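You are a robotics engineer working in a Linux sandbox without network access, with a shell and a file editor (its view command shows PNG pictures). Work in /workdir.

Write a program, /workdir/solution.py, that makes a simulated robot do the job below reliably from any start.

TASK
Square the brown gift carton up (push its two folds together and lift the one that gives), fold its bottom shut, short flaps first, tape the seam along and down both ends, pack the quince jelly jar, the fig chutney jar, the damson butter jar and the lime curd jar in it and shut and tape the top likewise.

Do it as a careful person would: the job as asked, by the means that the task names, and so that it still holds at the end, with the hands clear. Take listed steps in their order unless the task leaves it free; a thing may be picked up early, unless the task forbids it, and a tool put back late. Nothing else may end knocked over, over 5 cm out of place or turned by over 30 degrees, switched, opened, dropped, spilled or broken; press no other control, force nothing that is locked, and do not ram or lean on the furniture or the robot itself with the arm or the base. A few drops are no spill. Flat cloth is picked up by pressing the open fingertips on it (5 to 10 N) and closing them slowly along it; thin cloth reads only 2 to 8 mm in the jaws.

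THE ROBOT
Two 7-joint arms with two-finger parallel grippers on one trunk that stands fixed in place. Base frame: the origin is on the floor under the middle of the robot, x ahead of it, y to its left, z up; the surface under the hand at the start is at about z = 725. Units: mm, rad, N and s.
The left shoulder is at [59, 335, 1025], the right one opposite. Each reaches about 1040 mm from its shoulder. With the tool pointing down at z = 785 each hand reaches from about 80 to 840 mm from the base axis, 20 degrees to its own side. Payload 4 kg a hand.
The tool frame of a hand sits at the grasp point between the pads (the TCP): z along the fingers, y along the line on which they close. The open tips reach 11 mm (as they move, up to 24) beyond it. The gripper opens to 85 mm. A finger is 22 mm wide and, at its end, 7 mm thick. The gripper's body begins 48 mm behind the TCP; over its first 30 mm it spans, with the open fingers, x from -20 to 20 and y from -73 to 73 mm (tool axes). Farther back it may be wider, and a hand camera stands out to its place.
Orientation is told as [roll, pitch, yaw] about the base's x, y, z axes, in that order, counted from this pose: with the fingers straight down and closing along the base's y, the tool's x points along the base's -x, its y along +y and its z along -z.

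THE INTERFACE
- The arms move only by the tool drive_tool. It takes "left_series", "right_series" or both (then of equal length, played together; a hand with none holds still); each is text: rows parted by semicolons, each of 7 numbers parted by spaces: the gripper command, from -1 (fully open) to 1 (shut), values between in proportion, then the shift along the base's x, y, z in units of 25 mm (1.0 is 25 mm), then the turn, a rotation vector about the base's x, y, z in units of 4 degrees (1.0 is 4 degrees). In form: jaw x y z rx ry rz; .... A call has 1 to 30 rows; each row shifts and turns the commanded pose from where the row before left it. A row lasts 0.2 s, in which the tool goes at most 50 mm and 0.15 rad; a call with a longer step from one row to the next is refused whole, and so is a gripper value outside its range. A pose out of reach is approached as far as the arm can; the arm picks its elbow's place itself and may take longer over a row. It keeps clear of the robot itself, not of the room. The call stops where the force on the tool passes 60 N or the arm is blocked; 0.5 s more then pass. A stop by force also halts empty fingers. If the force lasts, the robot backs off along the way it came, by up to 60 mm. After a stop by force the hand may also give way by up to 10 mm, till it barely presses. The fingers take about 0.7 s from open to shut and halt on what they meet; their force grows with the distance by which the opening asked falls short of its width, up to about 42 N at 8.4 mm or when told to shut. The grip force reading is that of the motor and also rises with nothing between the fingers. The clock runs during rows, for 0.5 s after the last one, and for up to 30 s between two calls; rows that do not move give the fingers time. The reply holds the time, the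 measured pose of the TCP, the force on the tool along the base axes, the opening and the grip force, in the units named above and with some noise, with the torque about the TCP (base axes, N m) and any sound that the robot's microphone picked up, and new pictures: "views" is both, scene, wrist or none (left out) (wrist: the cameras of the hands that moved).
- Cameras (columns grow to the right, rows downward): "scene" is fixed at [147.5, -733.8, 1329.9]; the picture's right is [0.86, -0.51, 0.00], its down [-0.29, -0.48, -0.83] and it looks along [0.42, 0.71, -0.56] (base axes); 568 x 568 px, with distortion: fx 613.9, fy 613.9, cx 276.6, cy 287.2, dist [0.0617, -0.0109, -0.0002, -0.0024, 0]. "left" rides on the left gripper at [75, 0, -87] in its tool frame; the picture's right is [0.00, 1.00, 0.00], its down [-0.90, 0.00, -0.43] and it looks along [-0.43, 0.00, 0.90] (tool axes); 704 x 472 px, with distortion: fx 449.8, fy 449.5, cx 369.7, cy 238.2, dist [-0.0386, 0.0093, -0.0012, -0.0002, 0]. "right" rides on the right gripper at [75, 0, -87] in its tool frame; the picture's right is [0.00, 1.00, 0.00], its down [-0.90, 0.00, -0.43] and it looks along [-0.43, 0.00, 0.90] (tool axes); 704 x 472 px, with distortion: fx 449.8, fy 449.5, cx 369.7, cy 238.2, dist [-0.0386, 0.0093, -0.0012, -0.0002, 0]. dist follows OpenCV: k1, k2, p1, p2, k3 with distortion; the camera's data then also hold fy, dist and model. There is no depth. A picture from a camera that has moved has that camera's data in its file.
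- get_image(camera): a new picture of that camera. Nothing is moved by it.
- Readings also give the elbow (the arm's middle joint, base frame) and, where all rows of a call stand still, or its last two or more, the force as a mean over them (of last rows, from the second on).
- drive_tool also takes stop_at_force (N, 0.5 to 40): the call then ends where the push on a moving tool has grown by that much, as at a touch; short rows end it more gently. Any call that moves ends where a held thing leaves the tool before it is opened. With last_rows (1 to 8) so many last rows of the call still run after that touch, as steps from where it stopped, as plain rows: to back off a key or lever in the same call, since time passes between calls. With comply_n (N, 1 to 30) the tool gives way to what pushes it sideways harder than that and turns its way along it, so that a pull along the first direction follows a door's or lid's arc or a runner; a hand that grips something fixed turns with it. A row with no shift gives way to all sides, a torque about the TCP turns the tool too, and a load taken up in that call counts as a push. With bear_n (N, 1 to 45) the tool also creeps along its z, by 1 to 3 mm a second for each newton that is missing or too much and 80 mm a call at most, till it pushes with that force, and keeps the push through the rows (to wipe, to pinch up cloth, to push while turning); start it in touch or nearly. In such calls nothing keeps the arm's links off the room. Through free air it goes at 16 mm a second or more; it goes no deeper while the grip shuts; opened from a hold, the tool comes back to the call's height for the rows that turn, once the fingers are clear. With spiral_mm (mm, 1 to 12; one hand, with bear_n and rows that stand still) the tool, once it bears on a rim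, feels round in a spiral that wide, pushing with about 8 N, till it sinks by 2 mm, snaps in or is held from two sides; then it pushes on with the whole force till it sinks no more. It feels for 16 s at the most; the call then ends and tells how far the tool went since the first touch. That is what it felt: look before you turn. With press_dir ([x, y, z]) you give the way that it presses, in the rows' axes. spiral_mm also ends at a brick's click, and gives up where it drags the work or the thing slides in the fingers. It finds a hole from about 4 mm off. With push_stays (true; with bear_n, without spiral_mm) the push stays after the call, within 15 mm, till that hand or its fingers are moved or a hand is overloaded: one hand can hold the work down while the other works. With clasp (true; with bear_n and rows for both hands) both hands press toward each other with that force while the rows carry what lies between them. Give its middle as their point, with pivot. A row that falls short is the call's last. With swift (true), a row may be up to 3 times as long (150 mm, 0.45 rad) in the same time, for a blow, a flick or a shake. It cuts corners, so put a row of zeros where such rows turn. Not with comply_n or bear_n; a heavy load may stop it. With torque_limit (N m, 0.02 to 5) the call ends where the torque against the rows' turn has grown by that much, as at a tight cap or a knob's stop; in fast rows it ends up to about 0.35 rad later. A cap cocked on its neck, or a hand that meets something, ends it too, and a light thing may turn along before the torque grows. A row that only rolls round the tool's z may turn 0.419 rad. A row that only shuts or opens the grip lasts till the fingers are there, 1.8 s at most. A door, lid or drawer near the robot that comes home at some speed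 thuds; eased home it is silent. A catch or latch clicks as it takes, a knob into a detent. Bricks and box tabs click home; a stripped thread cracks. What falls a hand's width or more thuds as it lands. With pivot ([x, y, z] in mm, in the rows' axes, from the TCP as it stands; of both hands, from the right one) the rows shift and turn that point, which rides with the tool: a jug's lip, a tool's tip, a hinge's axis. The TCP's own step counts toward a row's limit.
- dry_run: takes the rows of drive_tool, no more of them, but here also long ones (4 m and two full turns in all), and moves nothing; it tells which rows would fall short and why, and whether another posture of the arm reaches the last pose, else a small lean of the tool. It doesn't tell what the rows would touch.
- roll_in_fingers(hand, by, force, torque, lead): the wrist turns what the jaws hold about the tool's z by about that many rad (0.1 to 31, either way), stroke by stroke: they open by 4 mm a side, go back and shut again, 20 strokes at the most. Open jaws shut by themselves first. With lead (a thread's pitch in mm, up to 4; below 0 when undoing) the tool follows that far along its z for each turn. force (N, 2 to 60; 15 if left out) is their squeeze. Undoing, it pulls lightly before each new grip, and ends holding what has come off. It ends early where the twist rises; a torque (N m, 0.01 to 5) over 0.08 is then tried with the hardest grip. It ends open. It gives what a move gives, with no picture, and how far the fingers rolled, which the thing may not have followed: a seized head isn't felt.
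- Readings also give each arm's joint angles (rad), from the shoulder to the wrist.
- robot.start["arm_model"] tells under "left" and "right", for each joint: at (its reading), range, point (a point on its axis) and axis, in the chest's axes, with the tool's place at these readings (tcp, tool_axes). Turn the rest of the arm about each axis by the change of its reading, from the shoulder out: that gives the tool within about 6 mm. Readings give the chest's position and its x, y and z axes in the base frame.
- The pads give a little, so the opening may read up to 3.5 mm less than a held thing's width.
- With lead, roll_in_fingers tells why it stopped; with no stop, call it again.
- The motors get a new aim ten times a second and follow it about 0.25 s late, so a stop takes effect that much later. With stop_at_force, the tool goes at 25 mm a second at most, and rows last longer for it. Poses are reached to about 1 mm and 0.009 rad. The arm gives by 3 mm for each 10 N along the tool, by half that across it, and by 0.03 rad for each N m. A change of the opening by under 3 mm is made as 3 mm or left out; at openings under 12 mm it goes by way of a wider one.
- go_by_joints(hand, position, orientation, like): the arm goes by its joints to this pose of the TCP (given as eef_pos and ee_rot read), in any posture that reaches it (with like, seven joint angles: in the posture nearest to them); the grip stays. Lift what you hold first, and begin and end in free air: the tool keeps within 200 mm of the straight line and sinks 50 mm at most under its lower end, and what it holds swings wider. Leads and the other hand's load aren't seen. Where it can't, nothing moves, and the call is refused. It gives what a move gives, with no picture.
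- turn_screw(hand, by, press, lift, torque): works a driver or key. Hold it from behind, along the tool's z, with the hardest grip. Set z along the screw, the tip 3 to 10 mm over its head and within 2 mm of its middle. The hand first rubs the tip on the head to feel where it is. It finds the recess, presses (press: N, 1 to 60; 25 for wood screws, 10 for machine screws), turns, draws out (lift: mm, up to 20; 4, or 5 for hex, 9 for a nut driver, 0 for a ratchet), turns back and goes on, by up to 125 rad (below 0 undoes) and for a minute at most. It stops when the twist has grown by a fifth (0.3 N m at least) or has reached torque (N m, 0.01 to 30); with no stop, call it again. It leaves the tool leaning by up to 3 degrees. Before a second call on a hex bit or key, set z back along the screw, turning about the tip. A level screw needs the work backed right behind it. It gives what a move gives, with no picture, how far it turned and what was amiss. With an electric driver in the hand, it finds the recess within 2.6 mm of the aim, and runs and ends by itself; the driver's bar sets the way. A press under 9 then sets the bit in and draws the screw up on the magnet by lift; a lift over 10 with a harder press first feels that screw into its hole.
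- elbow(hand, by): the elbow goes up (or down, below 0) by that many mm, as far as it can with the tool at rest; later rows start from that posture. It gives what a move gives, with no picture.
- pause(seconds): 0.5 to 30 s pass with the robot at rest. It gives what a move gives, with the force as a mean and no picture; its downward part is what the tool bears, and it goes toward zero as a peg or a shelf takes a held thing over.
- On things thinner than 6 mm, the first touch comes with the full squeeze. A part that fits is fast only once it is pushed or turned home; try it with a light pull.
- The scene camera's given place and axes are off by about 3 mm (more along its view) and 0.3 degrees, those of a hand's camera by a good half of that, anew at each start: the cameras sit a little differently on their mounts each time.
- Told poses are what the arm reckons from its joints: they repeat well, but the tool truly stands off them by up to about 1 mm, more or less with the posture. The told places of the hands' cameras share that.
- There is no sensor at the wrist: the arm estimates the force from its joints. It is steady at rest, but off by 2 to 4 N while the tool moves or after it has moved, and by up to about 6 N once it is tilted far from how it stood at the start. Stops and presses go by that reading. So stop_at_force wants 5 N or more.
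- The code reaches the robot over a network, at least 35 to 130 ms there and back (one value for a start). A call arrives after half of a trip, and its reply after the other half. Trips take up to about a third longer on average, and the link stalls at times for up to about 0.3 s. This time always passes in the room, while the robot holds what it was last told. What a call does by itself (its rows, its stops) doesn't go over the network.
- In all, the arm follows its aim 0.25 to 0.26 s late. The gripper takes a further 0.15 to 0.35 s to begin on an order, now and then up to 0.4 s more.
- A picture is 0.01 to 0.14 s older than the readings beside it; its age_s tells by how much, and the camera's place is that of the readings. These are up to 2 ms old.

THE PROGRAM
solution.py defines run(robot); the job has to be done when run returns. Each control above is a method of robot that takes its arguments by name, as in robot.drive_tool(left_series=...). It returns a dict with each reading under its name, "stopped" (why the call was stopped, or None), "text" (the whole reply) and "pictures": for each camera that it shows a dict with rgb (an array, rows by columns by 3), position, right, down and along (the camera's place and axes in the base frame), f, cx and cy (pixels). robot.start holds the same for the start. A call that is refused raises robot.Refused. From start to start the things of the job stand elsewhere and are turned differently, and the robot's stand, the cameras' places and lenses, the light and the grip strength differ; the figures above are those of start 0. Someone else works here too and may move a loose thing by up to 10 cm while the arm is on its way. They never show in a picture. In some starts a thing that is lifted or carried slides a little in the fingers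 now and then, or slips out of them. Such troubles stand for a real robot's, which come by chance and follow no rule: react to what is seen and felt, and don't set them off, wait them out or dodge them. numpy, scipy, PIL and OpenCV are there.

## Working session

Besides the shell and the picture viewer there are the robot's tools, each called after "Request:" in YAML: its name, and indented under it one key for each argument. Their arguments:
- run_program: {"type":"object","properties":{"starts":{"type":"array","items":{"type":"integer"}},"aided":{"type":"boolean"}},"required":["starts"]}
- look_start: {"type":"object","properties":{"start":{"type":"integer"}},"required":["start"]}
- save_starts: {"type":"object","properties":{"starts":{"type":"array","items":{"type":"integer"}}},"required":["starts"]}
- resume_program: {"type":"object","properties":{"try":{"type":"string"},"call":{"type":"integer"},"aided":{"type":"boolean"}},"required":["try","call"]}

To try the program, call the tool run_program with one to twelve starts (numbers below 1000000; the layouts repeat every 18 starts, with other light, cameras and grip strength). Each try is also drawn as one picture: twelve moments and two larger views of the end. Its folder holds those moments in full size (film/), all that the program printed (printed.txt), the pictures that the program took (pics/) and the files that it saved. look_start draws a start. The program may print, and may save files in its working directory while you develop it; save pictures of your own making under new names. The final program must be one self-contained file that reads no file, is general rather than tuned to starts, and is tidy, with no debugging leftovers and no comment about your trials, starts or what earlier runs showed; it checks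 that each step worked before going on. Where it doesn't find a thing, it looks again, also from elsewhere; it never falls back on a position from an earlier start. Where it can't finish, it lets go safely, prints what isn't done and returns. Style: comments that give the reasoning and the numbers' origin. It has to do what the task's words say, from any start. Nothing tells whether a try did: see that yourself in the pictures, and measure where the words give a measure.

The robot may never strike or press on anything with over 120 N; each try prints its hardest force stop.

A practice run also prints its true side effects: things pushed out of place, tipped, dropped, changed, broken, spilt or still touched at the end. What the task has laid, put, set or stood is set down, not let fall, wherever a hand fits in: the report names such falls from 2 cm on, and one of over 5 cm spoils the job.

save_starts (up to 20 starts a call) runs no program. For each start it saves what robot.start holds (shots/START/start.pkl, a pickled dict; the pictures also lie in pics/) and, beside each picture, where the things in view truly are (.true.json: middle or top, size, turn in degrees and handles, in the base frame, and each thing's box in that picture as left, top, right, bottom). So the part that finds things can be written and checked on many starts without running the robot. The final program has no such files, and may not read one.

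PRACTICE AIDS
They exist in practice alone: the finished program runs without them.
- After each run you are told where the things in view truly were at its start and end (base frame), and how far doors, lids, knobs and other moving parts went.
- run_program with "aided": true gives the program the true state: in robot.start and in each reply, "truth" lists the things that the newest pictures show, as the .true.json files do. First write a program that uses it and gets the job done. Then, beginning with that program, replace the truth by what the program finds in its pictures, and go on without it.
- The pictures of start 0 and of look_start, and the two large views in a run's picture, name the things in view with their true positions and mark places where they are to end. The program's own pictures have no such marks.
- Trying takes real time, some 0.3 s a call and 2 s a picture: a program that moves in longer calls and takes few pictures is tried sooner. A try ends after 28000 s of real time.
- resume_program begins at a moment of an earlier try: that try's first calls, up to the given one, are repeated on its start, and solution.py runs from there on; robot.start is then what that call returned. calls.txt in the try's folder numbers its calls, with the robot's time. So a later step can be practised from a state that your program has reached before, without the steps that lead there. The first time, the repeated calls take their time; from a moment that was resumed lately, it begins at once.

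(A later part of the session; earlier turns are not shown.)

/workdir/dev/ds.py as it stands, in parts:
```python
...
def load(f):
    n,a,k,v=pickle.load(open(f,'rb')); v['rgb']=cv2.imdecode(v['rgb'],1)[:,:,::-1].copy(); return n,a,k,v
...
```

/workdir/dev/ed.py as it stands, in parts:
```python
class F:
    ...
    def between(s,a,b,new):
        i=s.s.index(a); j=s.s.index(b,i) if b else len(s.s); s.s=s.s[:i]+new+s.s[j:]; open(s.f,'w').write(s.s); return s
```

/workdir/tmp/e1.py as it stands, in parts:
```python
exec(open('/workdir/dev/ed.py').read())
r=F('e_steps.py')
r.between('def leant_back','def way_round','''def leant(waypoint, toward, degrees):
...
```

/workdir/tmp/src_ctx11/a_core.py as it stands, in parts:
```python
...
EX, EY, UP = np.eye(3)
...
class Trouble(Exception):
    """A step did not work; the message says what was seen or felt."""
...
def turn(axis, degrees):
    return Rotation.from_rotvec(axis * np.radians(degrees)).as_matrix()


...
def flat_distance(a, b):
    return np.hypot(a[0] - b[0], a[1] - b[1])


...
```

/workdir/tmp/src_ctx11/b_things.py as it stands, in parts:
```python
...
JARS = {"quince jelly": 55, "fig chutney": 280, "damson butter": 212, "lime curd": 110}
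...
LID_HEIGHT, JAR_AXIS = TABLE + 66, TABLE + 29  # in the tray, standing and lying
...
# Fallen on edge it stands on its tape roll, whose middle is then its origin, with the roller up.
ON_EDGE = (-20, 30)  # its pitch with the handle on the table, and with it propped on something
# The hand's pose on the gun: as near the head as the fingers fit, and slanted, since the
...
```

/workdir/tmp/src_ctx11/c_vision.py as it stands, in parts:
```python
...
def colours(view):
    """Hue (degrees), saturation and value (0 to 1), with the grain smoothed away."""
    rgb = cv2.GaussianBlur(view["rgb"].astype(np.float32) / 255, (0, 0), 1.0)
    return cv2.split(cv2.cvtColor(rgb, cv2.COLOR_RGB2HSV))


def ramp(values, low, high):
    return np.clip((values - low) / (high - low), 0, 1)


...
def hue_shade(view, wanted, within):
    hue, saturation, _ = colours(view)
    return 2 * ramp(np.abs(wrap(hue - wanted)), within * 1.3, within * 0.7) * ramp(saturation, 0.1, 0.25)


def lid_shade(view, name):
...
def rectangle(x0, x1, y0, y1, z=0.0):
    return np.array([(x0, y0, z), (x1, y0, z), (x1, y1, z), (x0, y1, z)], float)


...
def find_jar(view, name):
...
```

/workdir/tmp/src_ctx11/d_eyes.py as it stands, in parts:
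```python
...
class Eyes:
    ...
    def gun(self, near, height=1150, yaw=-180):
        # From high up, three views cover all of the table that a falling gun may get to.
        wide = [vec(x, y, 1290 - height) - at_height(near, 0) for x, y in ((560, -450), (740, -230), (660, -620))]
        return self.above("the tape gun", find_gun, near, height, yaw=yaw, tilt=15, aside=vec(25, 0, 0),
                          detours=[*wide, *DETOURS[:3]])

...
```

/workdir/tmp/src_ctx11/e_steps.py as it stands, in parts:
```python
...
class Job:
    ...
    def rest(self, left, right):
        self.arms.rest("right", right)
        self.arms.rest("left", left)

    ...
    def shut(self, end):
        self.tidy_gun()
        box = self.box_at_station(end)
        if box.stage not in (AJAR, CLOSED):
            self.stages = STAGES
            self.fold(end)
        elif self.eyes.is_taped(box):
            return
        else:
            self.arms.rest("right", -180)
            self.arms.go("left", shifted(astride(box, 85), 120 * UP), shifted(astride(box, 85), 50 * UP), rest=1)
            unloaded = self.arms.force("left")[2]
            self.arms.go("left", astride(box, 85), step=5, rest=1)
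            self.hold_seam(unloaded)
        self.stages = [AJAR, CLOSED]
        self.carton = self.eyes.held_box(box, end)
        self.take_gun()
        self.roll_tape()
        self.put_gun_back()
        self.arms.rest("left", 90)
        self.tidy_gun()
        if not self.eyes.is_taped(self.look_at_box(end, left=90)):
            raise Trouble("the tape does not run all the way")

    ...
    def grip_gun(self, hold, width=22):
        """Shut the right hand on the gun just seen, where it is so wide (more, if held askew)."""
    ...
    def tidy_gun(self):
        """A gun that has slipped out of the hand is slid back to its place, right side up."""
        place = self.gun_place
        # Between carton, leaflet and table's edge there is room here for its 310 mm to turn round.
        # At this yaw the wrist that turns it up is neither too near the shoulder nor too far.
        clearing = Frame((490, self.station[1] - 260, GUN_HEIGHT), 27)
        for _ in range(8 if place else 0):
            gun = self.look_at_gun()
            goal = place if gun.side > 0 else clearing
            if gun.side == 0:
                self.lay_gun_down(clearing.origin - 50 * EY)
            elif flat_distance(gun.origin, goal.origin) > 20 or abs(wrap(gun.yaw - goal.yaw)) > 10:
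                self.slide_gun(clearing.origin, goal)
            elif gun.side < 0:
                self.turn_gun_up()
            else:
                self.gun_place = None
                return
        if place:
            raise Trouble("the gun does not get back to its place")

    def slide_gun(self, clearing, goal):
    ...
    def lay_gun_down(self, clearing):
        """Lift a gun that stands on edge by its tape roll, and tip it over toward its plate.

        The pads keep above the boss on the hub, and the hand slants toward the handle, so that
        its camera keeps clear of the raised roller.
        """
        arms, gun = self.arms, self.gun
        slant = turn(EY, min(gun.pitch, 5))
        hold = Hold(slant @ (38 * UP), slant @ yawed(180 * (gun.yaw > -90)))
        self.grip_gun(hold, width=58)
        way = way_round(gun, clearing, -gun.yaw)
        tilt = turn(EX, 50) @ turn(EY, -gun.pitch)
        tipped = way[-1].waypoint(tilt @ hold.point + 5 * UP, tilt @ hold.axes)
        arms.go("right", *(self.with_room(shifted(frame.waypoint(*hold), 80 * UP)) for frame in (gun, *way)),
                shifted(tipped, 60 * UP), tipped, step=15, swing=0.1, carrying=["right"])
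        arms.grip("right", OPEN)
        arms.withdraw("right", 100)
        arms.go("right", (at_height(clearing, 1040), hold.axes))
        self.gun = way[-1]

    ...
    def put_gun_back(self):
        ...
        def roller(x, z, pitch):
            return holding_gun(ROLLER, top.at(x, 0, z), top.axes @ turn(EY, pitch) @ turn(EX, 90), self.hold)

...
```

View /workdir/tmp/m.png

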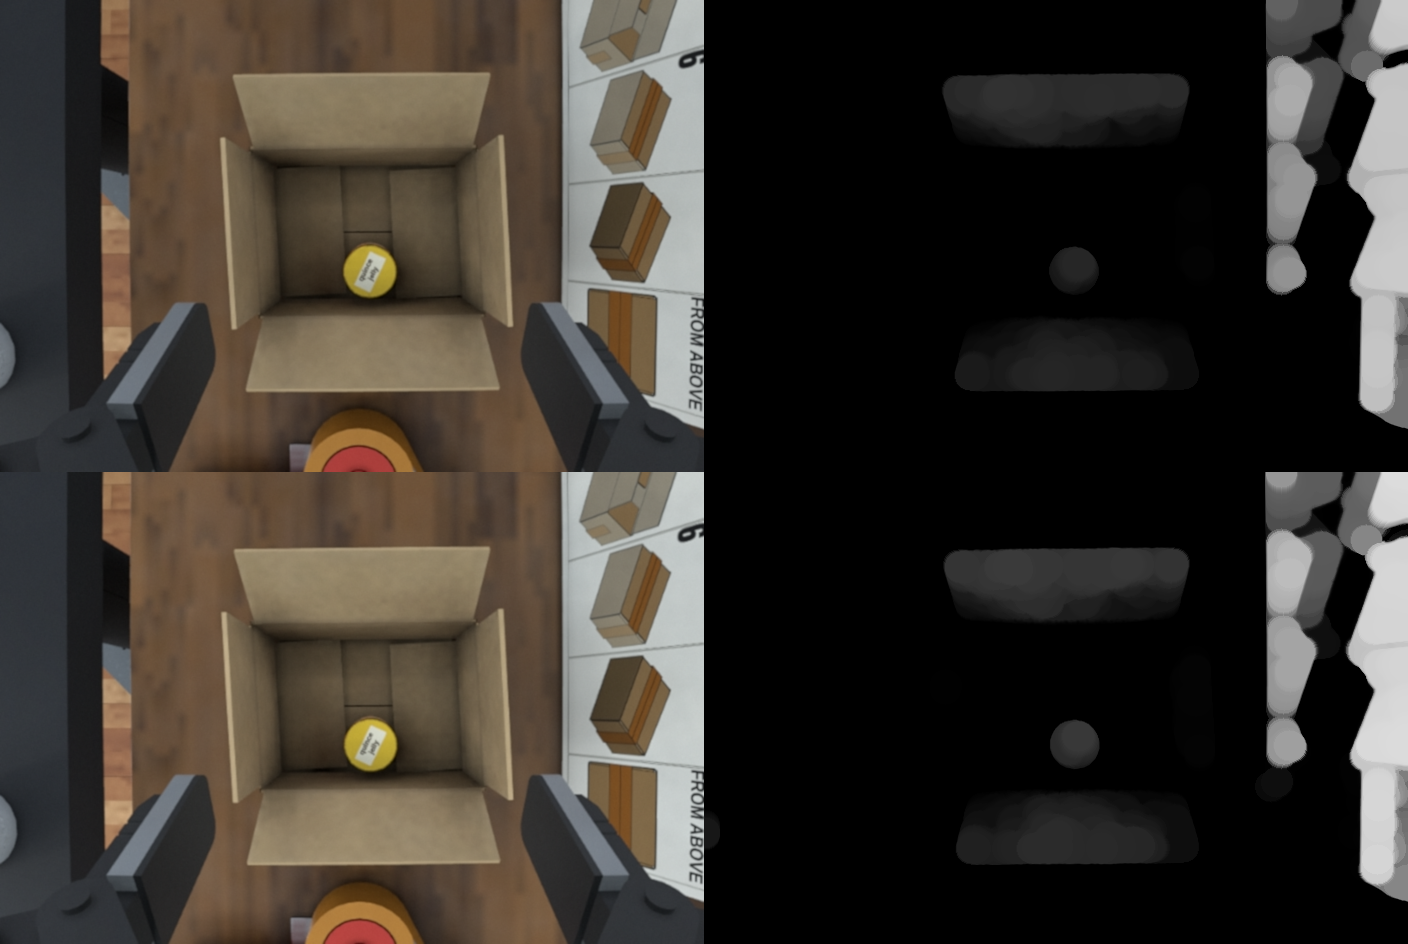

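```bash
cd /workdir && cat dev/ed.py; cat dev/tg2.py; ls runs/*/look_01.pkl | wc -l; ls runs/*/look_*.pkl | wc -l; cat dev/ds.py | head -40; cat dev/tail_gdrop.py
```

```text
class F:
    def __init__(s,f): s.f='/workdir/src/'+f; s.s=open(s.f).read()
    def __call__(s,a,b):
        assert s.s.count(a)==1,(s.s.count(a),a); s.s=s.s.replace(a,b); open(s.f,'w').write(s.s); return s
    def between(s,a,b,new):
        i=s.s.index(a); j=s.s.index(b,i) if b else len(s.s); s.s=s.s[:i]+new+s.s[j:]; open(s.f,'w').write(s.s); return s
exec(open('/workdir/dev/ds.py').read()); exec(open('/workdir/src/a_core.py').read()); exec(open('/workdir/src/b_things.py').read()); exec(open('/workdir/src/c_vision.py').read())
import time
for a in sys.argv[1:]:
    r,s,n=a.split(':'); v=load(f'/workdir/runs/{r}_start{s}/look_{int(n):02d}.pkl')[3]
    LAST.clear(); t=time.time(); g=find_gun(v); print(a,g and (g.origin.round(1),round(float(g.yaw),1),g.side,getattr(g,"pitch",None),round(g.share,2)),max(LAST[8:] or [0]),(lambda t:t and (t["centre"],t["yaw"],t.get("tilt")))(v["truth"].get("red tape gun")),round(time.time()-t,1))
102
4304
import pickle,glob,cv2,numpy as np,sys,os
def load(f):
    n,a,k,v=pickle.load(open(f,'rb')); v['rgb']=cv2.imdecode(v['rgb'],1)[:,:,::-1].copy(); return n,a,k,v
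def looks(name,pat='runs/*/look_*.pkl'):
    for f in sorted(glob.glob(pat)):
        n,a,k,v=pickle.load(open(f,'rb'))
        if n==name: v['rgb']=cv2.imdecode(v['rgb'],1)[:,:,::-1].copy(); yield f[5:-4].replace('_start','s').replace('/look',''),a,k,v
def mont(ims,out,cols,sc=1.0):
    L=[]
    for t,im in ims:
        im=cv2.resize(np.ascontiguousarray(im[:,:,::-1]),None,fx=sc,fy=sc,interpolation=cv2.INTER_AREA if sc<1 else cv2.INTER_CUBIC); cv2.putText(im,t,(4,14),0,0.45,(0,0,0),3); cv2.putText(im,t,(4,14),0,0.45,(0,255,255),1); L.append(im)
    H=max(i.shape[0] for i in L); W=max(i.shape[1] for i in L); M=np.zeros(((len(L)+cols-1)//cols*H,cols*W,3),np.uint8)
    for k,i in enumerate(L): M[k//cols*H:k//cols*H+i.shape[0],k%cols*W:k%cols*W+i.shape[1]]=i
    cv2.imwrite(out,M)
import random
def run(robot):
    job=Job(dev(robot)); a=job.arms; random.seed(int(robot.start['left_eef_pos'][0]*10)+SEED)
    job.survey(); job.square_up(); job.stand_up(); job.box_at_station('bottom'); job.stages=STAGES; job.fold('bottom'); job.let_go(); job.stages=[AJAR]
    home=None
    for i in range(6):
        try: box=job.box_at_station('bottom')
        except Trouble as t: log('DROP box',t); return
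        a.rest('right',-180); a.go('left',shifted(astride(box,85),120*UP),shifted(astride(box,85),50*UP),rest=1); u=a.force('left')[2]; a.go('left',astride(box,85),step=5,rest=1); job.hold_seam(u)
        gun=job.gun=job.eyes.gun(job.look_at_gun().origin,height=980); home=job.gun_place=home or gun
        job.grip_gun(HOLD); top=Frame(job.carton.at(0,0,BOARD/2),job.carton.yaw)
        roller=lambda x,z,p: holding_gun(ROLLER,top.at(x,0,z),top.axes@turn(EY,p)@turn(EX,90))
        start=roller(130,60,100)
        rows=a._rows({'right':[*(rolled_up(gun,s) for s in np.linspace(0,1,11)[1:]),*gun_route(gun)]},40,0.08); n1=len(rows)
        aim=a.aim['right']; a.aim['right']=rows[-1]['right'][:2]
        rows+=a._rows({'right':[shifted(start,-100*EY),start,roller(130,-43,104)]},40,0.14); a.aim['right']=aim
        k=random.randint(22,len(rows)-3)
        with suppress(Trouble): a.go('right',*[(*r['right'][:2],0 if j<k else 27) for j,r in enumerate(rows[:k+5])],carrying=['right'])
        a.wait(1); p=a.pose('right')[0].round(); job.let_go(); n=_n[0]; said=[]
        for attempt in range(3):
            try: job.tidy_gun(); break
            except Trouble as t: said.append(str(t)[:50]); job.let_go()
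        g=next((t for m in range(n+1,_n[0]+1) if (t:=pickle.load(open(f'look_{m:02d}.pkl','rb'))[3]['truth'].get('red tape gun'))),None)
        log('DROP',i,f'row {k}/{n1}/{len(rows)} hand',p.tolist(),'looks',n+1,_n[0],g and (g['centre'],g['yaw'],g.get('tilt')),said,'OK' if job.gun_place is None else 'FAIL')
        if job.gun_place: return
```

```bash
cd /workdir && python - <<'EOF'
exec(open('/workdir/dev/ed.py').read()); r=F('c_vision.py')
r.between('def lid_shade(view, name):','def rectangle(','''def pale_lid_shade(view):
    """The quince jelly's lid is yellow like the tray, but lighter and with more blue in it.
    Its lettering and then its white label (20 mm wide) are wiped out of the shade."""
    hue, saturation, value = colours(view)
    yellow_or_white = np.maximum(ramp(np.abs(hue - JARS["quince jelly"]), 20, 12), ramp(saturation, 0.15, 0.08))
    shade = yellow_or_white * 2 * np.log(np.maximum(value ** 2 * (1 - saturation), 0.1) / 0.1)
    pixels_per_mm = view["f"] * view["along"][2] / (LID_HEIGHT - view["position"][2])
    for operation, width in ((cv2.MORPH_CLOSE, 5), (cv2.MORPH_OPEN, 28)):
        brush = cv2.getStructuringElement(cv2.MORPH_ELLIPSE, (int(width * pixels_per_mm) | 1,) * 2)
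        shade = cv2.morphologyEx(shade, operation, brush)
    return shade


''')
r('''    return locate(view, lid_shade(view, name), faces, LID_HEIGHT, [0], 0.5, is_lid)
''','''    if name != "quince jelly":
        return locate(view, hue_shade(view, JARS[name], 28), faces, LID_HEIGHT, [0], 0.5, is_lid)
    # In the carton's shadow the lid is hardly pale, but much yellower and deeper than the board.
    deep_yellow = hue_shade(view, JARS[name], 12) * ramp(saturation, 0.35, 0.55)
    return (locate(view, pale_lid_shade(view), faces, LID_HEIGHT, [0], 0.5, is_lid)
            or locate(view, deep_yellow, faces, LID_HEIGHT, [0], 0.7, is_lid))
''')
EOF
cat > dev/tq.py <<'EOF'
exec(open('/workdir/dev/ds.py').read()); exec(open('/workdir/src/a_core.py').read()); exec(open('/workdir/src/b_things.py').read()); exec(open('/workdir/src/c_vision.py').read())
from collections import Counter
cv2.setNumThreads(1)
part=int(sys.argv[1]); C=Counter()
_loc=locate; calls=[]
def locate(*a,**k):
    r=_loc(*a,**k); calls.append((r,a)); return r
fs=sorted(glob.glob('/workdir/runs/*/look_*.pkl'))[part::2]
for f in fs:
    n,a,k,v=pickle.load(open(f,'rb'))
    if not (n=='find_box' and a[0]=='top' and not k.get('held') or n=='find_tray' or n=='find_jar' and a[0]=='quince jelly' or n=='find_fallen'): continue
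    T=v.get('truth') or {}
    if not T: continue
    v['rgb']=cv2.imdecode(v['rgb'],1)[:,:,::-1].copy()
    t=T.get('quince jelly jar'); calls.clear()
    j=find_jar(v,'quince jelly'); first=calls[0][0]
    hue,sat,_=colours(v); a0=calls[0][1]
    second=_loc(v,hue_shade(v,55,12)*ramp(sat,0.35,0.55),*a0[2:5],0.7,a0[6])
    inb=bool(t) and t['centre'][1]<-80
    def st(r): return 'none' if r is None else 'ok' if t and flat_distance(r.origin,t['centre'])<8 else 'FALSE'
    key=(n,'inbox' if inb else 'seen' if t else 'absent',st(first),st(second)); C[key]+=1
    if 'FALSE' in key or inb and st(first)!='ok' and n=='find_box': print(f[14:],key,t and (t['centre'],t.get('tilt')),[r and (r.origin.round(),round(r.share,2)) for r in (first,second)],flush=True)
for k in sorted(C): print(k,C[k])
EOF
(timeout 560 python dev/tq.py 0 > tmp/tq0.txt 2>&1 & timeout 560 python dev/tq.py 1 > tmp/tq1.txt 2>&1; wait); cut -c1-220 tmp/tq0.txt | tail -50; cut -c1-220 tmp/tq1.txt | tail -50
```

```text
055_start0/look_54.pkl ('find_box', 'inbox', 'none', 'none') ([469.0, -240.0, 759.0], 0) [None, None]
055_start3/look_47.pkl ('find_box', 'inbox', 'none', 'none') ([467.0, -241.0, 759.0], 0) [None, None]
056_start28/look_41.pkl ('find_box', 'inbox', 'none', 'ok') ([467.0, -233.0, 760.0], 0) [None, (array([ 469., -234.,  791.]), 1.0)]
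056_start29/look_43.pkl ('find_box', 'inbox', 'none', 'none') ([463.0, -242.0, 759.0], 0) [None, None]
057_start32/look_46.pkl ('find_box', 'inbox', 'none', 'none') ([464.0, -235.0, 759.0], 0) [None, None]
057_start66/look_29.pkl ('find_box', 'inbox', 'none', 'ok') ([461.0, -239.0, 760.0], 0) [None, (array([ 462., -241.,  791.]), 0.99)]
057_start66/look_39.pkl ('find_box', 'inbox', 'none', 'ok') ([461.0, -239.0, 760.0], 0) [None, (array([ 461., -241.,  791.]), 1.0)]
057_start66/look_47.pkl ('find_box', 'inbox', 'none', 'none') ([462.0, -239.0, 759.0], 0) [None, None]
057_start69/look_46.pkl ('find_box', 'inbox', 'none', 'none') ([458.0, -271.0, 759.0], 0) [None, None]
057_start69/look_56.pkl ('find_box', 'inbox', 'none', 'none') ([458.0, -271.0, 759.0], 0) [None, None]
057_start69/look_58.pkl ('find_box', 'inbox', 'none', 'none') ([471.0, -255.0, 759.0], 0) [None, None]
057_start69/look_68.pkl ('find_box', 'inbox', 'none', 'none') ([471.0, -255.0, 759.0], 0) [None, None]
057_start69/look_70.pkl ('find_box', 'inbox', 'none', 'none') ([469.0, -260.0, 759.0], 0) [None, None]
057_start76/look_47.pkl ('find_box', 'inbox', 'none', 'none') ([468.0, -237.0, 759.0], 0) [None, None]
060_start120/look_49.pkl ('find_box', 'inbox', 'none', 'none') ([483.0, -237.0, 759.0], 0) [None, None]
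060_start122/look_55.pkl ('find_box', 'inbox', 'none', 'none') ([480.0, -239.0, 759.0], 0) [None, None]
066_start2/look_51.pkl ('find_box', 'inbox', 'none', 'none') ([484.0, -237.0, 759.0], 0) [None, None]
066_start3/look_51.pkl ('find_box', 'inbox', 'none', 'none') ([476.0, -240.0, 759.0], 0) [None, None]
066_start78/look_49.pkl ('find_box', 'inbox', 'none', 'none') ([480.0, -237.0, 759.0], 0) [None, None]
069_start123/look_51.pkl ('find_jar', 'seen', 'FALSE', 'none') ([591.0, 66.0, 754.0], 90) [(array([ 765., -186.,  791.]), 0.8), None]
071_start140/look_49.pkl ('find_box', 'inbox', 'none', 'none') ([488.0, -238.0, 761.0], 5) [None, None]
071_start143/look_48.pkl ('find_box', 'inbox', 'none', 'none') ([478.0, -239.0, 759.0], 0) [None, None]
071_start145/look_51.pkl ('find_box', 'inbox', 'none', 'none') ([480.0, -239.0, 759.0], 0) [None, None]
071_start146/look_51.pkl ('find_box', 'inbox', 'none', 'none') ([479.0, -240.0, 759.0], 0) [None, None]
071_start31/look_58.pkl ('find_box', 'inbox', 'none', 'none') ([496.0, -202.0, 759.0], 0) [None, None]
('find_box', 'inbox', 'none', 'none') 21
('find_box', 'inbox', 'none', 'ok') 3
('find_box', 'inbox', 'ok', 'ok') 169
('find_box', 'seen', 'none', 'none') 96
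('find_fallen', 'inbox', 'none', 'none') 32
('find_fallen', 'inbox', 'ok', 'ok') 4
('find_fallen', 'seen', 'none', 'none') 6
('find_jar', 'seen', 'FALSE', 'none') 1
('find_jar', 'seen', 'none', 'none') 47
('find_jar', 'seen', 'ok', 'none') 53
('find_tray', 'inbox', 'none', 'none') 2
('find_tray', 'seen', 'none', 'none') 1
('find_tray', 'seen', 'ok', 'none') 81
('find_tray', 'seen', 'ok', 'ok') 12
056_start25/look_47.pkl ('find_box', 'inbox', 'none', 'none') ([467.0, -239.0, 759.0], 0) [None, None]
056_start26/look_44.pkl ('find_box', 'inbox', 'none', 'none') ([464.0, -237.0, 759.0], 0) [None, None]
056_start27/look_64.pkl ('find_box', 'inbox', 'none', 'none') ([468.0, -240.0, 759.0], 0) [None, None]
056_start28/look_50.pkl ('find_box', 'inbox', 'none', 'none') ([471.0, -234.0, 759.0], 0) [None, None]
057_start34/look_47.pkl ('find_box', 'inbox', 'none', 'none') ([471.0, -236.0, 759.0], 0) [None, None]
057_start35/look_46.pkl ('find_box', 'inbox', 'none', 'none') ([466.0, -241.0, 759.0], 0) [None, None]
057_start66/look_34.pkl ('find_box', 'inbox', 'none', 'ok') ([461.0, -239.0, 760.0], 0) [None, (array([ 462., -241.,  791.]), 1.0)]
057_start66/look_36.pkl ('find_box', 'inbox', 'none', 'ok') ([461.0, -239.0, 760.0], 0) [None, (array([ 461., -241.,  791.]), 1.0)]
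057_start66/look_40.pkl ('find_box', 'inbox', 'none', 'ok') ([461.0, -239.0, 760.0], 0) [None, (array([ 461., -241.,  791.]), 1.0)]
057_start69/look_51.pkl ('find_box', 'inbox', 'none', 'none') ([458.0, -271.0, 759.0], 0) [None, None]
057_start69/look_57.pkl ('find_box', 'inbox', 'none', 'none') ([458.0, -271.0, 759.0], 0) [None, None]
057_start69/look_63.pkl ('find_box', 'inbox', 'none', 'none') ([471.0, -255.0, 759.0], 0) [None, None]
057_start69/look_69.pkl ('find_box', 'inbox', 'none', 'none') ([471.0, -255.0, 759.0], 0) [None, None]
057_start73/look_31.pkl ('find_box', 'inbox', 'none', 'ok') ([463.0, -236.0, 760.0], 0) [None, (array([ 464., -234.,  791.]), 0.98)]
057_start73/look_33.pkl ('find_box', 'inbox', 'none', 'ok') ([464.0, -236.0, 760.0], 0) [None, (array([ 465., -235.,  791.]), 0.98)]
057_start73/look_39.pkl ('find_box', 'inbox', 'none', 'ok') ([464.0, -236.0, 760.0], 0) [None, (array([ 464., -234.,  791.]), 1.0)]
057_start73/look_47.pkl ('find_box', 'inbox', 'none', 'none') ([464.0, -236.0, 759.0], 0) [None, None]
057_start77/look_33.pkl ('find_box', 'inbox', 'none', 'ok') ([465.0, -237.0, 760.0], 0) [None, (array([ 465., -238.,  791.]), 1.0)]
057_start77/look_47.pkl ('find_box', 'inbox', 'none', 'none') ([466.0, -237.0, 759.0], 0) [None, None]
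059_start69/look_49.pkl ('find_box', 'inbox', 'none', 'none') ([469.0, -256.0, 759.0], 0) [None, None]
059_start78/look_54.pkl ('find_box', 'inbox', 'none', 'none') ([481.0, -236.0, 759.0], 0) [None, None]
060_start124/look_51.pkl ('find_box', 'inbox', 'none', 'none') ([480.0, -242.0, 759.0], 0) [None, None]
060_start125/look_48.pkl ('find_box', 'inbox', 'none', 'none') ([480.0, -233.0, 759.0], 0) [None, None]
066_start121/look_48.pkl ('find_box', 'inbox', 'none', 'none') ([500.0, -200.0, 759.0], 0) [None, None]
066_start123/look_58.pkl ('find_box', 'inbox', 'none', 'none') ([468.0, -256.0, 759.0], 0) [None, None]
066_start27/look_51.pkl ('find_box', 'inbox', 'none', 'none') ([482.0, -241.0, 759.0], 0) [None, None]
066_start3/look_60.pkl ('find_box', 'inbox', 'none', 'none') ([476.0, -240.0, 759.0], 0) [None, None]
066_start34/look_49.pkl ('find_box', 'inbox', 'none', 'none') ([482.0, -236.0, 759.0], 0) [None, None]
068_start2/look_12.pkl ('find_fallen', 'inbox', 'FALSE', 'none') ([472.0, -237.0, 760.0], 0) [(array([498., -60., 791.]), 0.52), None]
070_start34/look_43.pkl ('find_fallen', 'inbox', 'FALSE', 'none') ([480.0, -235.0, 760.0], 0) [(array([878., -37., 791.]), 0.82), None]
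071_start141/look_51.pkl ('find_box', 'inbox', 'none', 'none') ([469.0, -259.0, 759.0], 0) [None, None]
071_start144/look_47.pkl ('find_box', 'inbox', 'none', 'none') ([475.0, -236.0, 759.0], 0) [None, None]
071_start145/look_60.pkl ('find_box', 'inbox', 'none', 'none') ([481.0, -240.0, 759.0], 0) [None, None]
('find_box', 'inbox', 'none', 'none') 24
('find_box', 'inbox', 'none', 'ok') 7
('find_box', 'inbox', 'ok', 'ok') 163
('find_box', 'seen', 'none', 'none') 96
('find_fallen', 'inbox', 'FALSE', 'none') 2
('find_fallen', 'inbox', 'none', 'none') 32
('find_fallen', 'inbox', 'ok', 'ok') 1
('find_fallen', 'seen', 'none', 'none') 8
('find_jar', 'seen', 'none', 'none') 47
('find_jar', 'seen', 'ok', 'none') 50
('find_jar', 'seen', 'ok', 'ok') 2
('find_tray', 'inbox', 'none', 'none') 2
('find_tray', 'seen', 'none', 'none') 1
('find_tray', 'seen', 'ok', 'none') 84
('find_tray', 'seen', 'ok', 'ok') 5
```

```bash
cd /workdir && cat > dev/tq2.py <<'EOF'
exec(open('/workdir/dev/ds.py').read()); exec(open('/workdir/src/a_core.py').read()); exec(open('/workdir/src/b_things.py').read()); exec(open('/workdir/src/c_vision.py').read())
cv2.setNumThreads(1)
part=int(sys.argv[1])
_loc=locate; calls=[]
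def locate(*a,**k):
    r=_loc(*a,**k); calls.append((r,a)); return r
E=[];miss=[];sh=[]
for f in sorted(glob.glob('/workdir/runs/*/look_*.pkl'))[part::2]:
    n,a,k,v=pickle.load(open(f,'rb'))
    if not (n=='find_tray' or n=='find_jar' and a[0]=='quince jelly'): continue
    t=(v.get('truth') or {}).get('quince jelly jar')
    if not t or t.get('tilt',0)>10: continue
    v['rgb']=cv2.imdecode(v['rgb'],1)[:,:,::-1].copy(); calls.clear()
    j=find_jar(v,'quince jelly'); first=calls[0][0]
    hue,sat,_=colours(v); a0=calls[0][1]
    second=_loc(v,hue_shade(v,55,12)*ramp(sat,0.35,0.55),*a0[2:5],0.7,a0[6])
    if second: E.append((round(second.share,2),round(flat_distance(second.origin,t['centre']),1),first and round(flat_distance(first.origin,t['centre']),1)))
    if not j: miss.append(f[14:-4].replace('_start',':').replace('/look_',':'))
print([tuple(map(float,e)) for e in E]); print(*miss)
EOF
(python dev/tq2.py 0 & python dev/tq2.py 1; wait); python dev/v1.py 4 0.4 055:0:54 057:66:47 060:120:49 071:141:51 057:69:57 066:121:48 071:144:47 059:78:54
```

```text
[(0.85, 1.3, 2.1), (0.83, 1.7, 1.2), (0.78, 1.8, 1.0), (1.0, 1.2, 1.0), (0.81, 1.5, 2.4), (0.85, 1.2, 1.9), (1.0, 2.9, 2.6)]
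056:27:40 056:27:42 060:2:02 066:31:32 066:31:40 066:31:44 066:31:46 066:31:58 066:31:66 066:31:70 066:31:78 066:31:82 066:31:90 066:31:94 067:2:01 068:2:02
[(0.84, 1.4, 2.3), (0.85, 1.3, 2.1), (0.85, 1.3, 2.1), (0.85, 1.3, 2.1), (0.8, 1.4, 2.0), (0.99, 2.6, 2.6), (0.83, 1.3, 1.9), (1.0, 2.9, 2.6), (0.83, 1.3, 1.9), (1.0, 2.8, 2.6), (0.81, 1.3, 2.1), (0.81, 1.3, 2.1)]
060:124:30 060:124:32 066:31:31 066:31:35 066:31:51 066:31:55 066:31:63 066:31:67 066:31:75 066:31:79 066:31:87 066:31:91 066:31:99 067:2:02 068:2:01 071:141:02
```

View /workdir/tmp/m.png

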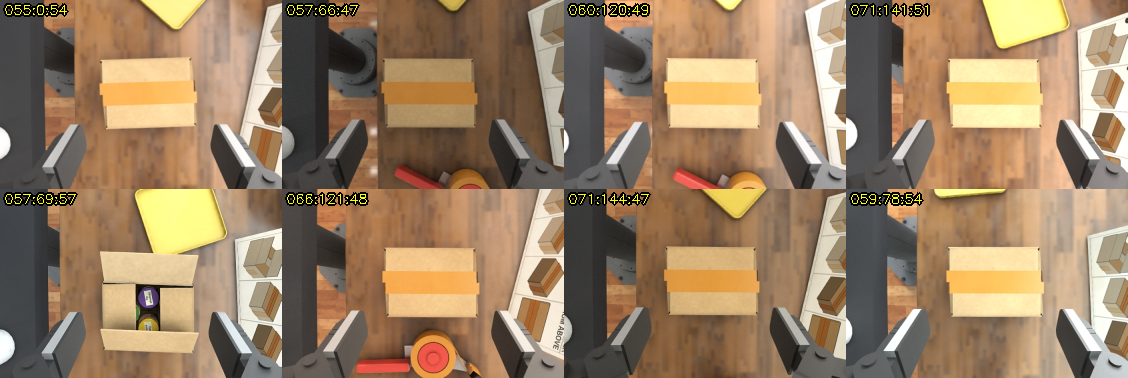

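```bash
cd /workdir && python - <<'EOF'
exec(open('/workdir/dev/ed.py').read()); r=F('c_vision.py')
r('''    # In the carton's shadow the lid is hardly pale, but much yellower and deeper than the board.
''','''    # Against the board this lid stands out by its colour; against the tray, or in glare, it does not.
''')
r('''    return (locate(view, pale_lid_shade(view), faces, LID_HEIGHT, [0], 0.5, is_lid)
            or locate(view, deep_yellow, faces, LID_HEIGHT, [0], 0.7, is_lid))
''','''    return (locate(view, deep_yellow, faces, LID_HEIGHT, [0], 0.8, is_lid)
            or locate(view, pale_lid_shade(view), faces, LID_HEIGHT, [0], 0.5, is_lid))
''')
EOF
grep DROP runs/077*/log.txt | cut -c1-260; cat dev/lg.sh
for s in 128 2 31; do echo == $s; tail -32 runs/077_start$s/log.txt | grep -v "rest:\|DROP" | cut -c1-190 | tail -14; done
python dev/v1.py 4 0.5 077:127:15 077:127:16 077:127:17 077:127:18 077:128:16 077:128:17 077:128:18 077:128:20 077:2:24 077:2:25 077:2:27 077:2:29 077:31:26 077:31:27 077:31:29 077:31:31
```

```text
runs/077_start123/log.txt:DROP 0 row 42/38/49 hand [655.0, -220.0, 1101.0] looks 16 20 ([651.0, -193.0, 754.0], -113.0, 0) [] OK
runs/077_start123/log.txt:DROP 1 row 38/38/49 hand [645.0, -319.0, 1137.0] looks 24 31 ([691.0, -482.0, 752.0], -99.0, 174) [] OK
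runs/077_start123/log.txt:DROP 2 row 40/38/49 hand [392.0, -536.0, 812.0] looks 35 37 ([418.0, -551.0, 754.0], -2.0, 0) [] OK
runs/077_start123/log.txt:DROP 3 row 36/38/49 hand [582.0, -359.0, 1102.0] looks 41 45 ([643.0, -377.0, 754.0], 169.0, 0) [] OK
runs/077_start123/log.txt:DROP 4 row 23/38/50 hand [418.0, -534.0, 940.0] looks 50 52 ([473.0, -556.0, 754.0], -35.0, 0) [] OK
runs/077_start123/log.txt:DROP 5 row 42/38/50 hand [473.0, -457.0, 1030.0] looks 56 62 ([645.0, -497.0, 752.0], -12.0, 174) [] OK
runs/077_start126/log.txt:DROP 0 row 39/38/50 hand [668.0, -307.0, 1136.0] looks 14 18 ([485.0, -521.0, 754.0], -4.0, 0) [] OK
runs/077_start126/log.txt:DROP 1 row 38/38/50 hand [637.0, -324.0, 1121.0] looks 22 31 ([764.0, -347.0, 752.0], -64.0, 176) ['a move was stopped: stopped in row 9 (left hand): '] OK
runs/077_start126/log.txt:DROP 2 row 29/38/50 hand [493.0, -463.0, 1016.0] looks 35 41 ([628.0, -563.0, 752.0], 166.0, 176) [] OK
runs/077_start126/log.txt:DROP 3 row 36/38/50 hand [578.0, -363.0, 1093.0] looks 45 49 ([720.0, -242.0, 754.0], 143.0, 0) [] OK
runs/077_start126/log.txt:DROP 4 row 31/38/50 hand [497.0, -443.0, 1033.0] looks 53 59 ([577.0, -583.0, 752.0], 133.0, 176) [] OK
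runs/077_start126/log.txt:DROP 5 row 30/38/50 hand [494.0, -452.0, 1025.0] looks 63 68 ([466.0, -548.0, 752.0], 138.0, 176) [] OK
runs/077_start127/log.txt:DROP 0 row 52/44/56 hand [672.0, -207.0, 1028.0] looks 15 41 ([771.0, -180.0, 812.0], -176.0, 90) ['the tape gun is not to be seen', 'the tape gun is not to be seen', 'the tape gun is not to be seen'] FAIL
runs/077_start128/log.txt:DROP 0 row 36/38/50 hand [579.0, -364.0, 1093.0] looks 16 20 ([651.0, -379.0, 794.0], -179.0, 90) ['the right hand missed the gun', 'the right hand missed the gun', 'the right hand missed the gun'] FAIL
runs/077_start2/log.txt:DROP 0 row 39/38/50 hand [667.0, -304.0, 1136.0] looks 16 20 ([654.0, -220.0, 754.0], -123.0, 0) [] OK
runs/077_start2/log.txt:DROP 1 row 45/38/50 hand [675.0, -204.0, 1028.0] looks 24 29 ([758.0, -179.0, 802.0], -126.0, 90) ['the right hand missed the gun', 'the right hand missed the gun', 'the right hand missed the gun'] FAIL
runs/077_start31/log.txt:DROP 0 row 28/38/51 hand [480.0, -418.0, 1009.0] looks 16 22 ([584.0, -539.0, 752.0], 160.0, 176) [] OK
runs/077_start31/log.txt:DROP 1 row 47/38/51 hand [693.0, -164.0, 1028.0] looks 26 31 ([751.0, -16.0, 754.0], -112.0, 0) ['the right hand did not get to its aim', 'the right hand did not get to its aim', 'the right hand did not get to its aim'] FAIL
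#!/bin/bash
# lg.sh RUN HAND(R|L) : short log
if [ "$2" = L ]; then grep -vE 'rest:[0-9]' /workdir/runs/$1*/log.txt | sed -E 's/ R\*?\([^T]*Ty[-0-9.]*//' ; else grep -vE 'rest:[0-9]' /workdir/runs/$1*/log.txt | sed -E 's/L\*?\([^R]*R/R/'; fi | cut -c1-${3:-170}
== 128
[207] 494 let_go:950 L(403,-196,1040) F-1,-1,2 w85.2 R*(602,-384,1040) F-1,1,0 w69.6 Ty-0.2
== ('tidy_gun', None) 207
[208] 495 look_at_gun:1269 L(403,-196,1040) F-1,-0,2 w85.2 R*(479,-430,1080) F-1,1,0 w69.6 Ty-0.1
[209] 496 look_at_gun:1269 L(403,-196,1040) F-1,-0,1 w85.2 R*(480,-430,1080) F-2,2,1 w69.6 Ty-0.35
[210] 498 look_at_gun:1270 L(403,-196,1040) F-1,0,1 w85.2 R*(585,-383,1046) F-1,1,-0 w85.2 Ty-0.23
#20 find_gun [611.2, -386.0, 777.0] -177.9  0.08 0.09 0.09 0.16 0.27 0.0 0.41 0.18 0.35 0.22 0.18 0.27 0.45 ERR [-39.8, -3.0, -17.0] 0.1
[211] 503 grip_gun:1289 L(403,-196,1040) F-2,-0,2 w85.2 R*(608,-386,1000) F-0,1,-0 w85.2 Ty-0.2
[212] 511 grip_gun:1290 L(403,-196,1040) F-2,-0,2 w85.2 R*(607,-386,814) F-3,4,1 w85.2 Ty-0.5
[213] 513 grip_gun:1291 L(403,-196,1040) F-2,-0,2 w85.2 R*(607,-386,815) F-2,2,1 w54.0 Ty-0.63
== ('let_go', None) 213
[214] 514 let_go:947 L*(403,-196,1040) F-2,-0,2 w85.2 R(607,-386,815) F-2,2,1 w54.0 Ty-0.38
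[215] 516 let_go:947 L(403,-196,1040) F-2,-0,2 w85.2 R*(607,-386,815) F-2,3,1 w69.6 Ty-0.43
[216] 517 let_go:949 L(403,-196,1040) F-2,-0,2 w85.2 R*(603,-386,864) F0,-0,0 w69.6 Ty-0.07
[217] 519 let_go:950 L(403,-196,1040) F-2,-0,2 w85.2 R*(603,-387,1040) F-0,1,0 w69.6 Ty-0.03
== 2
[263] 682 let_go:950 L(407,-195,1040) F-0,1,-0 w85.2 R*(740,-207,1017) F-1,1,-0 w69.6 Ty-0.37 right hand out of reach, approached as far as the arm can: row 5 (row 5: joint 4 at its end (1 i
== ('tidy_gun', None) 263
[264] 685 look_at_gun:1269 L(407,-196,1040) F-0,1,0 w85.2 R*(480,-431,1079) F-1,-0,-1 w69.6 Ty-0.24
[265] 688 look_at_gun:1269 L(407,-195,1040) F-1,1,0 w85.2 R*(481,-430,1080) F-1,-0,-0 w69.6 Ty-0.26
[266] 691 look_at_gun:1270 L(407,-195,1040) F-1,1,0 w85.2 R*(720,-200,1046) F-2,-0,1 w85.2 Ty-0.44
#29 find_gun [747.7, -202.6, 777.0] -125.8  0.23 0.13 0.36 0.22 0.33 0.48 0.24 0.38 0.43 0.65 ERR [-13.3, -19.6, -25.0] 0.2
[267] 697 grip_gun:1289 L(407,-195,1040) F-1,1,0 w85.2 R*(745,-205,1000) F-2,-0,-0 w85.2 Ty-0.45
[268] 705 grip_gun:1290 L(407,-195,1040) F-1,1,0 w85.2 R*(745,-206,814) F-1,2,-0 w85.2 Ty-0.22
[269] 707 grip_gun:1291 L(407,-195,1040) F-1,1,0 w85.2 R*(745,-206,815) F-3,2,0 w54.0 Ty-0.28
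== ('let_go', None) 269
[270] 708 let_go:947 L*(407,-195,1040) F-1,1,0 w85.2 R(745,-206,815) F-3,2,0 w54.0 Ty-0.29
[271] 710 let_go:947 L(407,-195,1040) F-1,1,0 w85.2 R*(745,-206,815) F-1,2,-0 w69.6 Ty-0.37
[272] 711 let_go:949 L(407,-195,1040) F-1,1,0 w85.2 R*(742,-209,864) F-0,-1,-0 w69.6 Ty-0.25
[273] 713 let_go:950 L(407,-195,1040) F-1,1,0 w85.2 R*(742,-209,1016) F-1,2,-1 w69.6 Ty-0.3 right hand out of reach, approached as far as the arm can: row 5 (row 5: joint 4 at its end (1 is 
== 31
[259] 684 let_go:949 L(424,-156,1040) F0,0,1 w83.2 R*(731,23,1038) F-1,-0,-0 w64.2 Ty-0.17
[260] 684 let_go:950 L(424,-156,1040) F0,0,1 w83.2 R*(730,24,1040) F-1,-0,-0 w64.2 Ty-0.18
== ('tidy_gun', None) 260
[261] 689 look_at_gun:1269 L(424,-156,1040) F0,-0,2 w83.2 R*(479,-429,1081) F1,0,-0 w64.2 Ty0.17
[262] 692 look_at_gun:1269 L(424,-156,1040) F-0,2,1 w83.2 R*(480,-430,1080) F-1,1,-2 w64.2 Ty-0.16
[263] 696 look_at_gun:1270 L(424,-156,1040) F-0,0,2 w83.2 R*(695,-70,1051) F-0,1,0 w85.1 Ty0.09 right hand out of reach, approached as far as the arm can: row 12 (row 12: the arm would meet 
#31 find_gun [750.8, -18.6, 754.0] -112.0  0.91 ERR [-0.2, -2.6, 0.0] -0.0
[264] 698 grip_gun:1289 L(424,-156,1040) F-0,0,2 w83.2 R*(750,32,1017) F-1,-0,-1 w85.1 Ty-0.26 right hand out of reach, approached as far as the arm can: row 5 (row 5: the arm would meet the
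[265] 700 grip_gun:1290 L(424,-156,1040) F-0,0,2 w83.2 R*(751,35,996) F-0,-0,1 w49.0 Ty0.07 right hand out of reach, approached as far as the arm can: row 1 (row 1: the arm would meet the ot
== ('let_go', None) 265
[266] 701 let_go:947 L*(424,-156,1040) F-0,0,2 w83.2 R(751,35,996) F-0,-0,1 w49.0 Ty0.07
[267] 703 let_go:947 L(424,-156,1040) F-0,0,2 w83.2 R*(751,35,996) F-0,-0,1 w64.2 Ty0.08
[268] 704 let_go:949 L(424,-156,1040) F-0,0,1 w83.2 R*(733,25,1041) F-0,-1,-1 w64.2 Ty-0.03
[269] 705 let_go:950 L(424,-156,1040) F-0,0,1 w83.2 R*(732,26,1040) F1,-1,0 w64.2 Ty0.1
```

View /workdir/tmp/m.png

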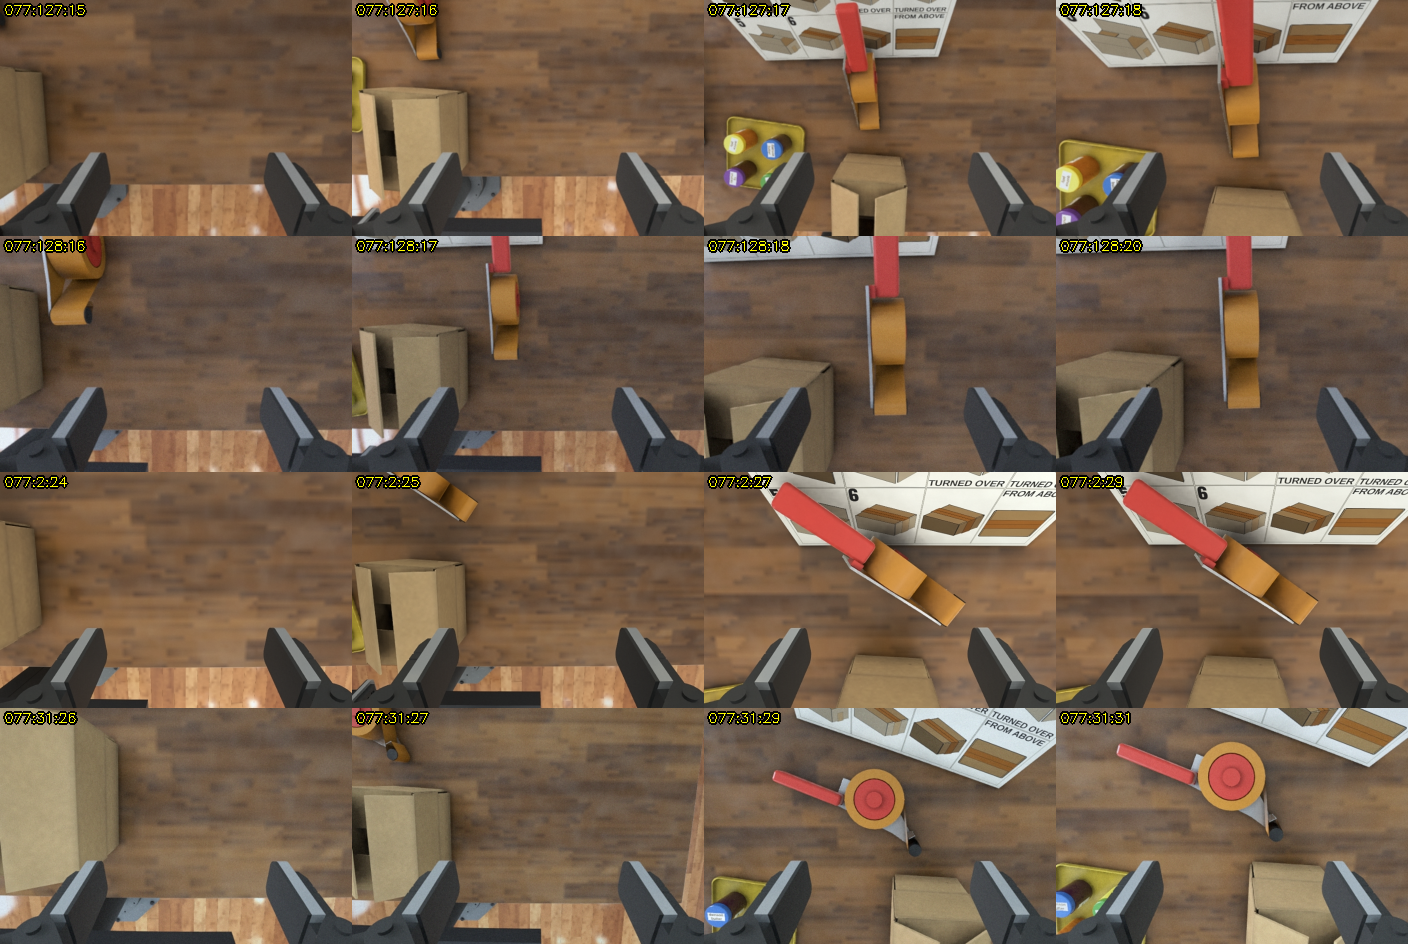

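```bash
cd /workdir && python - <<'EOF'
exec(open('/workdir/dev/ed.py').read()); r=F('b_things.py')
r('ON_EDGE = (-20, 30)  # its pitch with the handle on the table, and with it propped on something','ON_EDGE = (-20, 10, 30, 55)  # its pitch with the handle on the table, or propped on something')
r=F('e_steps.py')
r('self.grip_gun(hold, width=58)','self.grip_gun(hold, width=55)')
r('''        self.put_gun_back()
        self.arms.rest("left", 90)
        self.tidy_gun()
''','''        self.put_gun_back()
        self.tidy_gun()
''')
r('''        place = self.gun_place
        # Between carton''','''        place = self.gun_place
        if place is None:
            return
        self.arms.rest("left", 90)
        # Between carton''')
r('for _ in range(8 if place else 0):','for _ in range(8):')
r('''        if place:
            raise Trouble("the gun does not get back to its place")
''','''        raise Trouble("the gun does not get back to its place")
''')
EOF
python dev/tg2.py 077:127:17 077:127:18 077:127:19 077:127:20 077:127:21 077:127:22 077:128:17 077:128:18 077:128:20 077:2:26 077:2:27 077:2:29 077:127:15 077:127:16 077:128:16 077:2:24 077:2:25 077:31:26 077:31:27; grep -h "find_gun" runs/071_start142/log.txt | tail -8 | cut -c1-150; ls runs | grep ^072
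```

```text
077:127:17 (array([ 751.5, -183.7,  777. ]), -177.7, 0, 55, 0.72) 0.72 None 3.9
077:127:18 (array([ 750.3, -183. ,  777. ]), -176.1, 0, 55, 0.8) 0.8 ([771.0, -180.0, 812.0], -176.0, 90) 4.2
077:127:19 (array([ 748.9, -183.3,  777. ]), -176.2, 0, 55, 0.72) 0.72 ([771.0, -180.0, 812.0], -176.0, 90) 4.2
077:127:20 None 0.21 None 3.9
077:127:21 None 0.2 None 4.1
077:127:22 None 0.28 None 4.4
077:128:17 (array([ 619.5, -382.2,  777. ]), 178.4, 0, 30, 0.65) 0.65 None 4.2
077:128:18 (array([ 608.4, -381.9,  777. ]), -178.8, 0, 10, 0.58) 0.58 ([651.0, -379.0, 794.0], -179.0, 90) 5.0
077:128:20 (array([ 608.2, -386.3,  777. ]), -178.3, 0, 10, 0.6) 0.6 ([651.0, -383.0, 794.0], -178.0, 90) 4.9
077:2:26 (array([ 745.3, -198.6,  777. ]), -125.8, 0, 30, 0.77) 0.77 None 4.1
077:2:27 (array([ 744.7, -198.3,  777. ]), -125.8, 0, 30, 0.63) 0.63 ([758.0, -179.0, 802.0], -126.0, 90) 4.8
077:2:29 (array([ 747.7, -202.6,  777. ]), -125.8, 0, 30, 0.65) 0.65 ([761.0, -183.0, 802.0], -126.0, 90) 4.7
077:127:15 None 0.08 None 4.8
077:127:16 None 0.3 None 4.3
077:128:16 None 0.22 None 4.9
077:2:24 None 0.24 ([758.0, -179.0, 802.0], -126.0, 90) 4.9
077:2:25 None 0.6 None 4.3
077:31:26 None 0.22 None 4.9
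077:31:27 None 0.19 None 4.4
#74 find_gun None 0.22 0.14 0.11 0.11 0.1 0.11 0.15 0.0 
#75 find_gun None 0.0 0.0 0.14 0.0 0.0 0.0 0.14 0.09 
#76 find_gun None 0.0 0.08 0.05 0.05 0.0 0.0 0.0 0.0 
#77 find_gun None 0.44 0.29 0.16 0.17 0.33 0.34 0.24 0.17 
#78 find_gun None 0.05 0.0 0.09 0.06 0.08 0.07 0.0 0.08 
#79 find_gun None 0.0 0.0 0.07 0.0 0.0 0.0 0.0 0.0 
#80 find_gun None 0.22 0.17 0.31 0.14 0.19 0.22 0.13 0.21 
#81 find_gun None 0.08 0.14 0.07 0.12 0.0 0.13 0.13 0.09 
072_start142
```

```bash
cd /workdir && python - <<'EOF'
exec(open('/workdir/dev/ed.py').read()); r=F('e_steps.py')
r('''        The pads keep above the boss on the hub, and the hand slants toward the handle, so that
        its camera keeps clear of the raised roller.
''','''        The pads keep above the boss on the hub, and the hand slants away from whichever end is
        raised, so that its camera keeps clear of it.
''')
r('slant = turn(EY, min(gun.pitch, 5))','slant = turn(EY, gun.pitch - np.clip(gun.pitch - 5, 0, 25))')
EOF
sed -i 's/for i in range(6):/for i in range(3):/' dev/tail_gdrop.py
./mk.sh "SEED=0
$(cat dev/tail_gdrop.py)"
```

```text
(no output)
```

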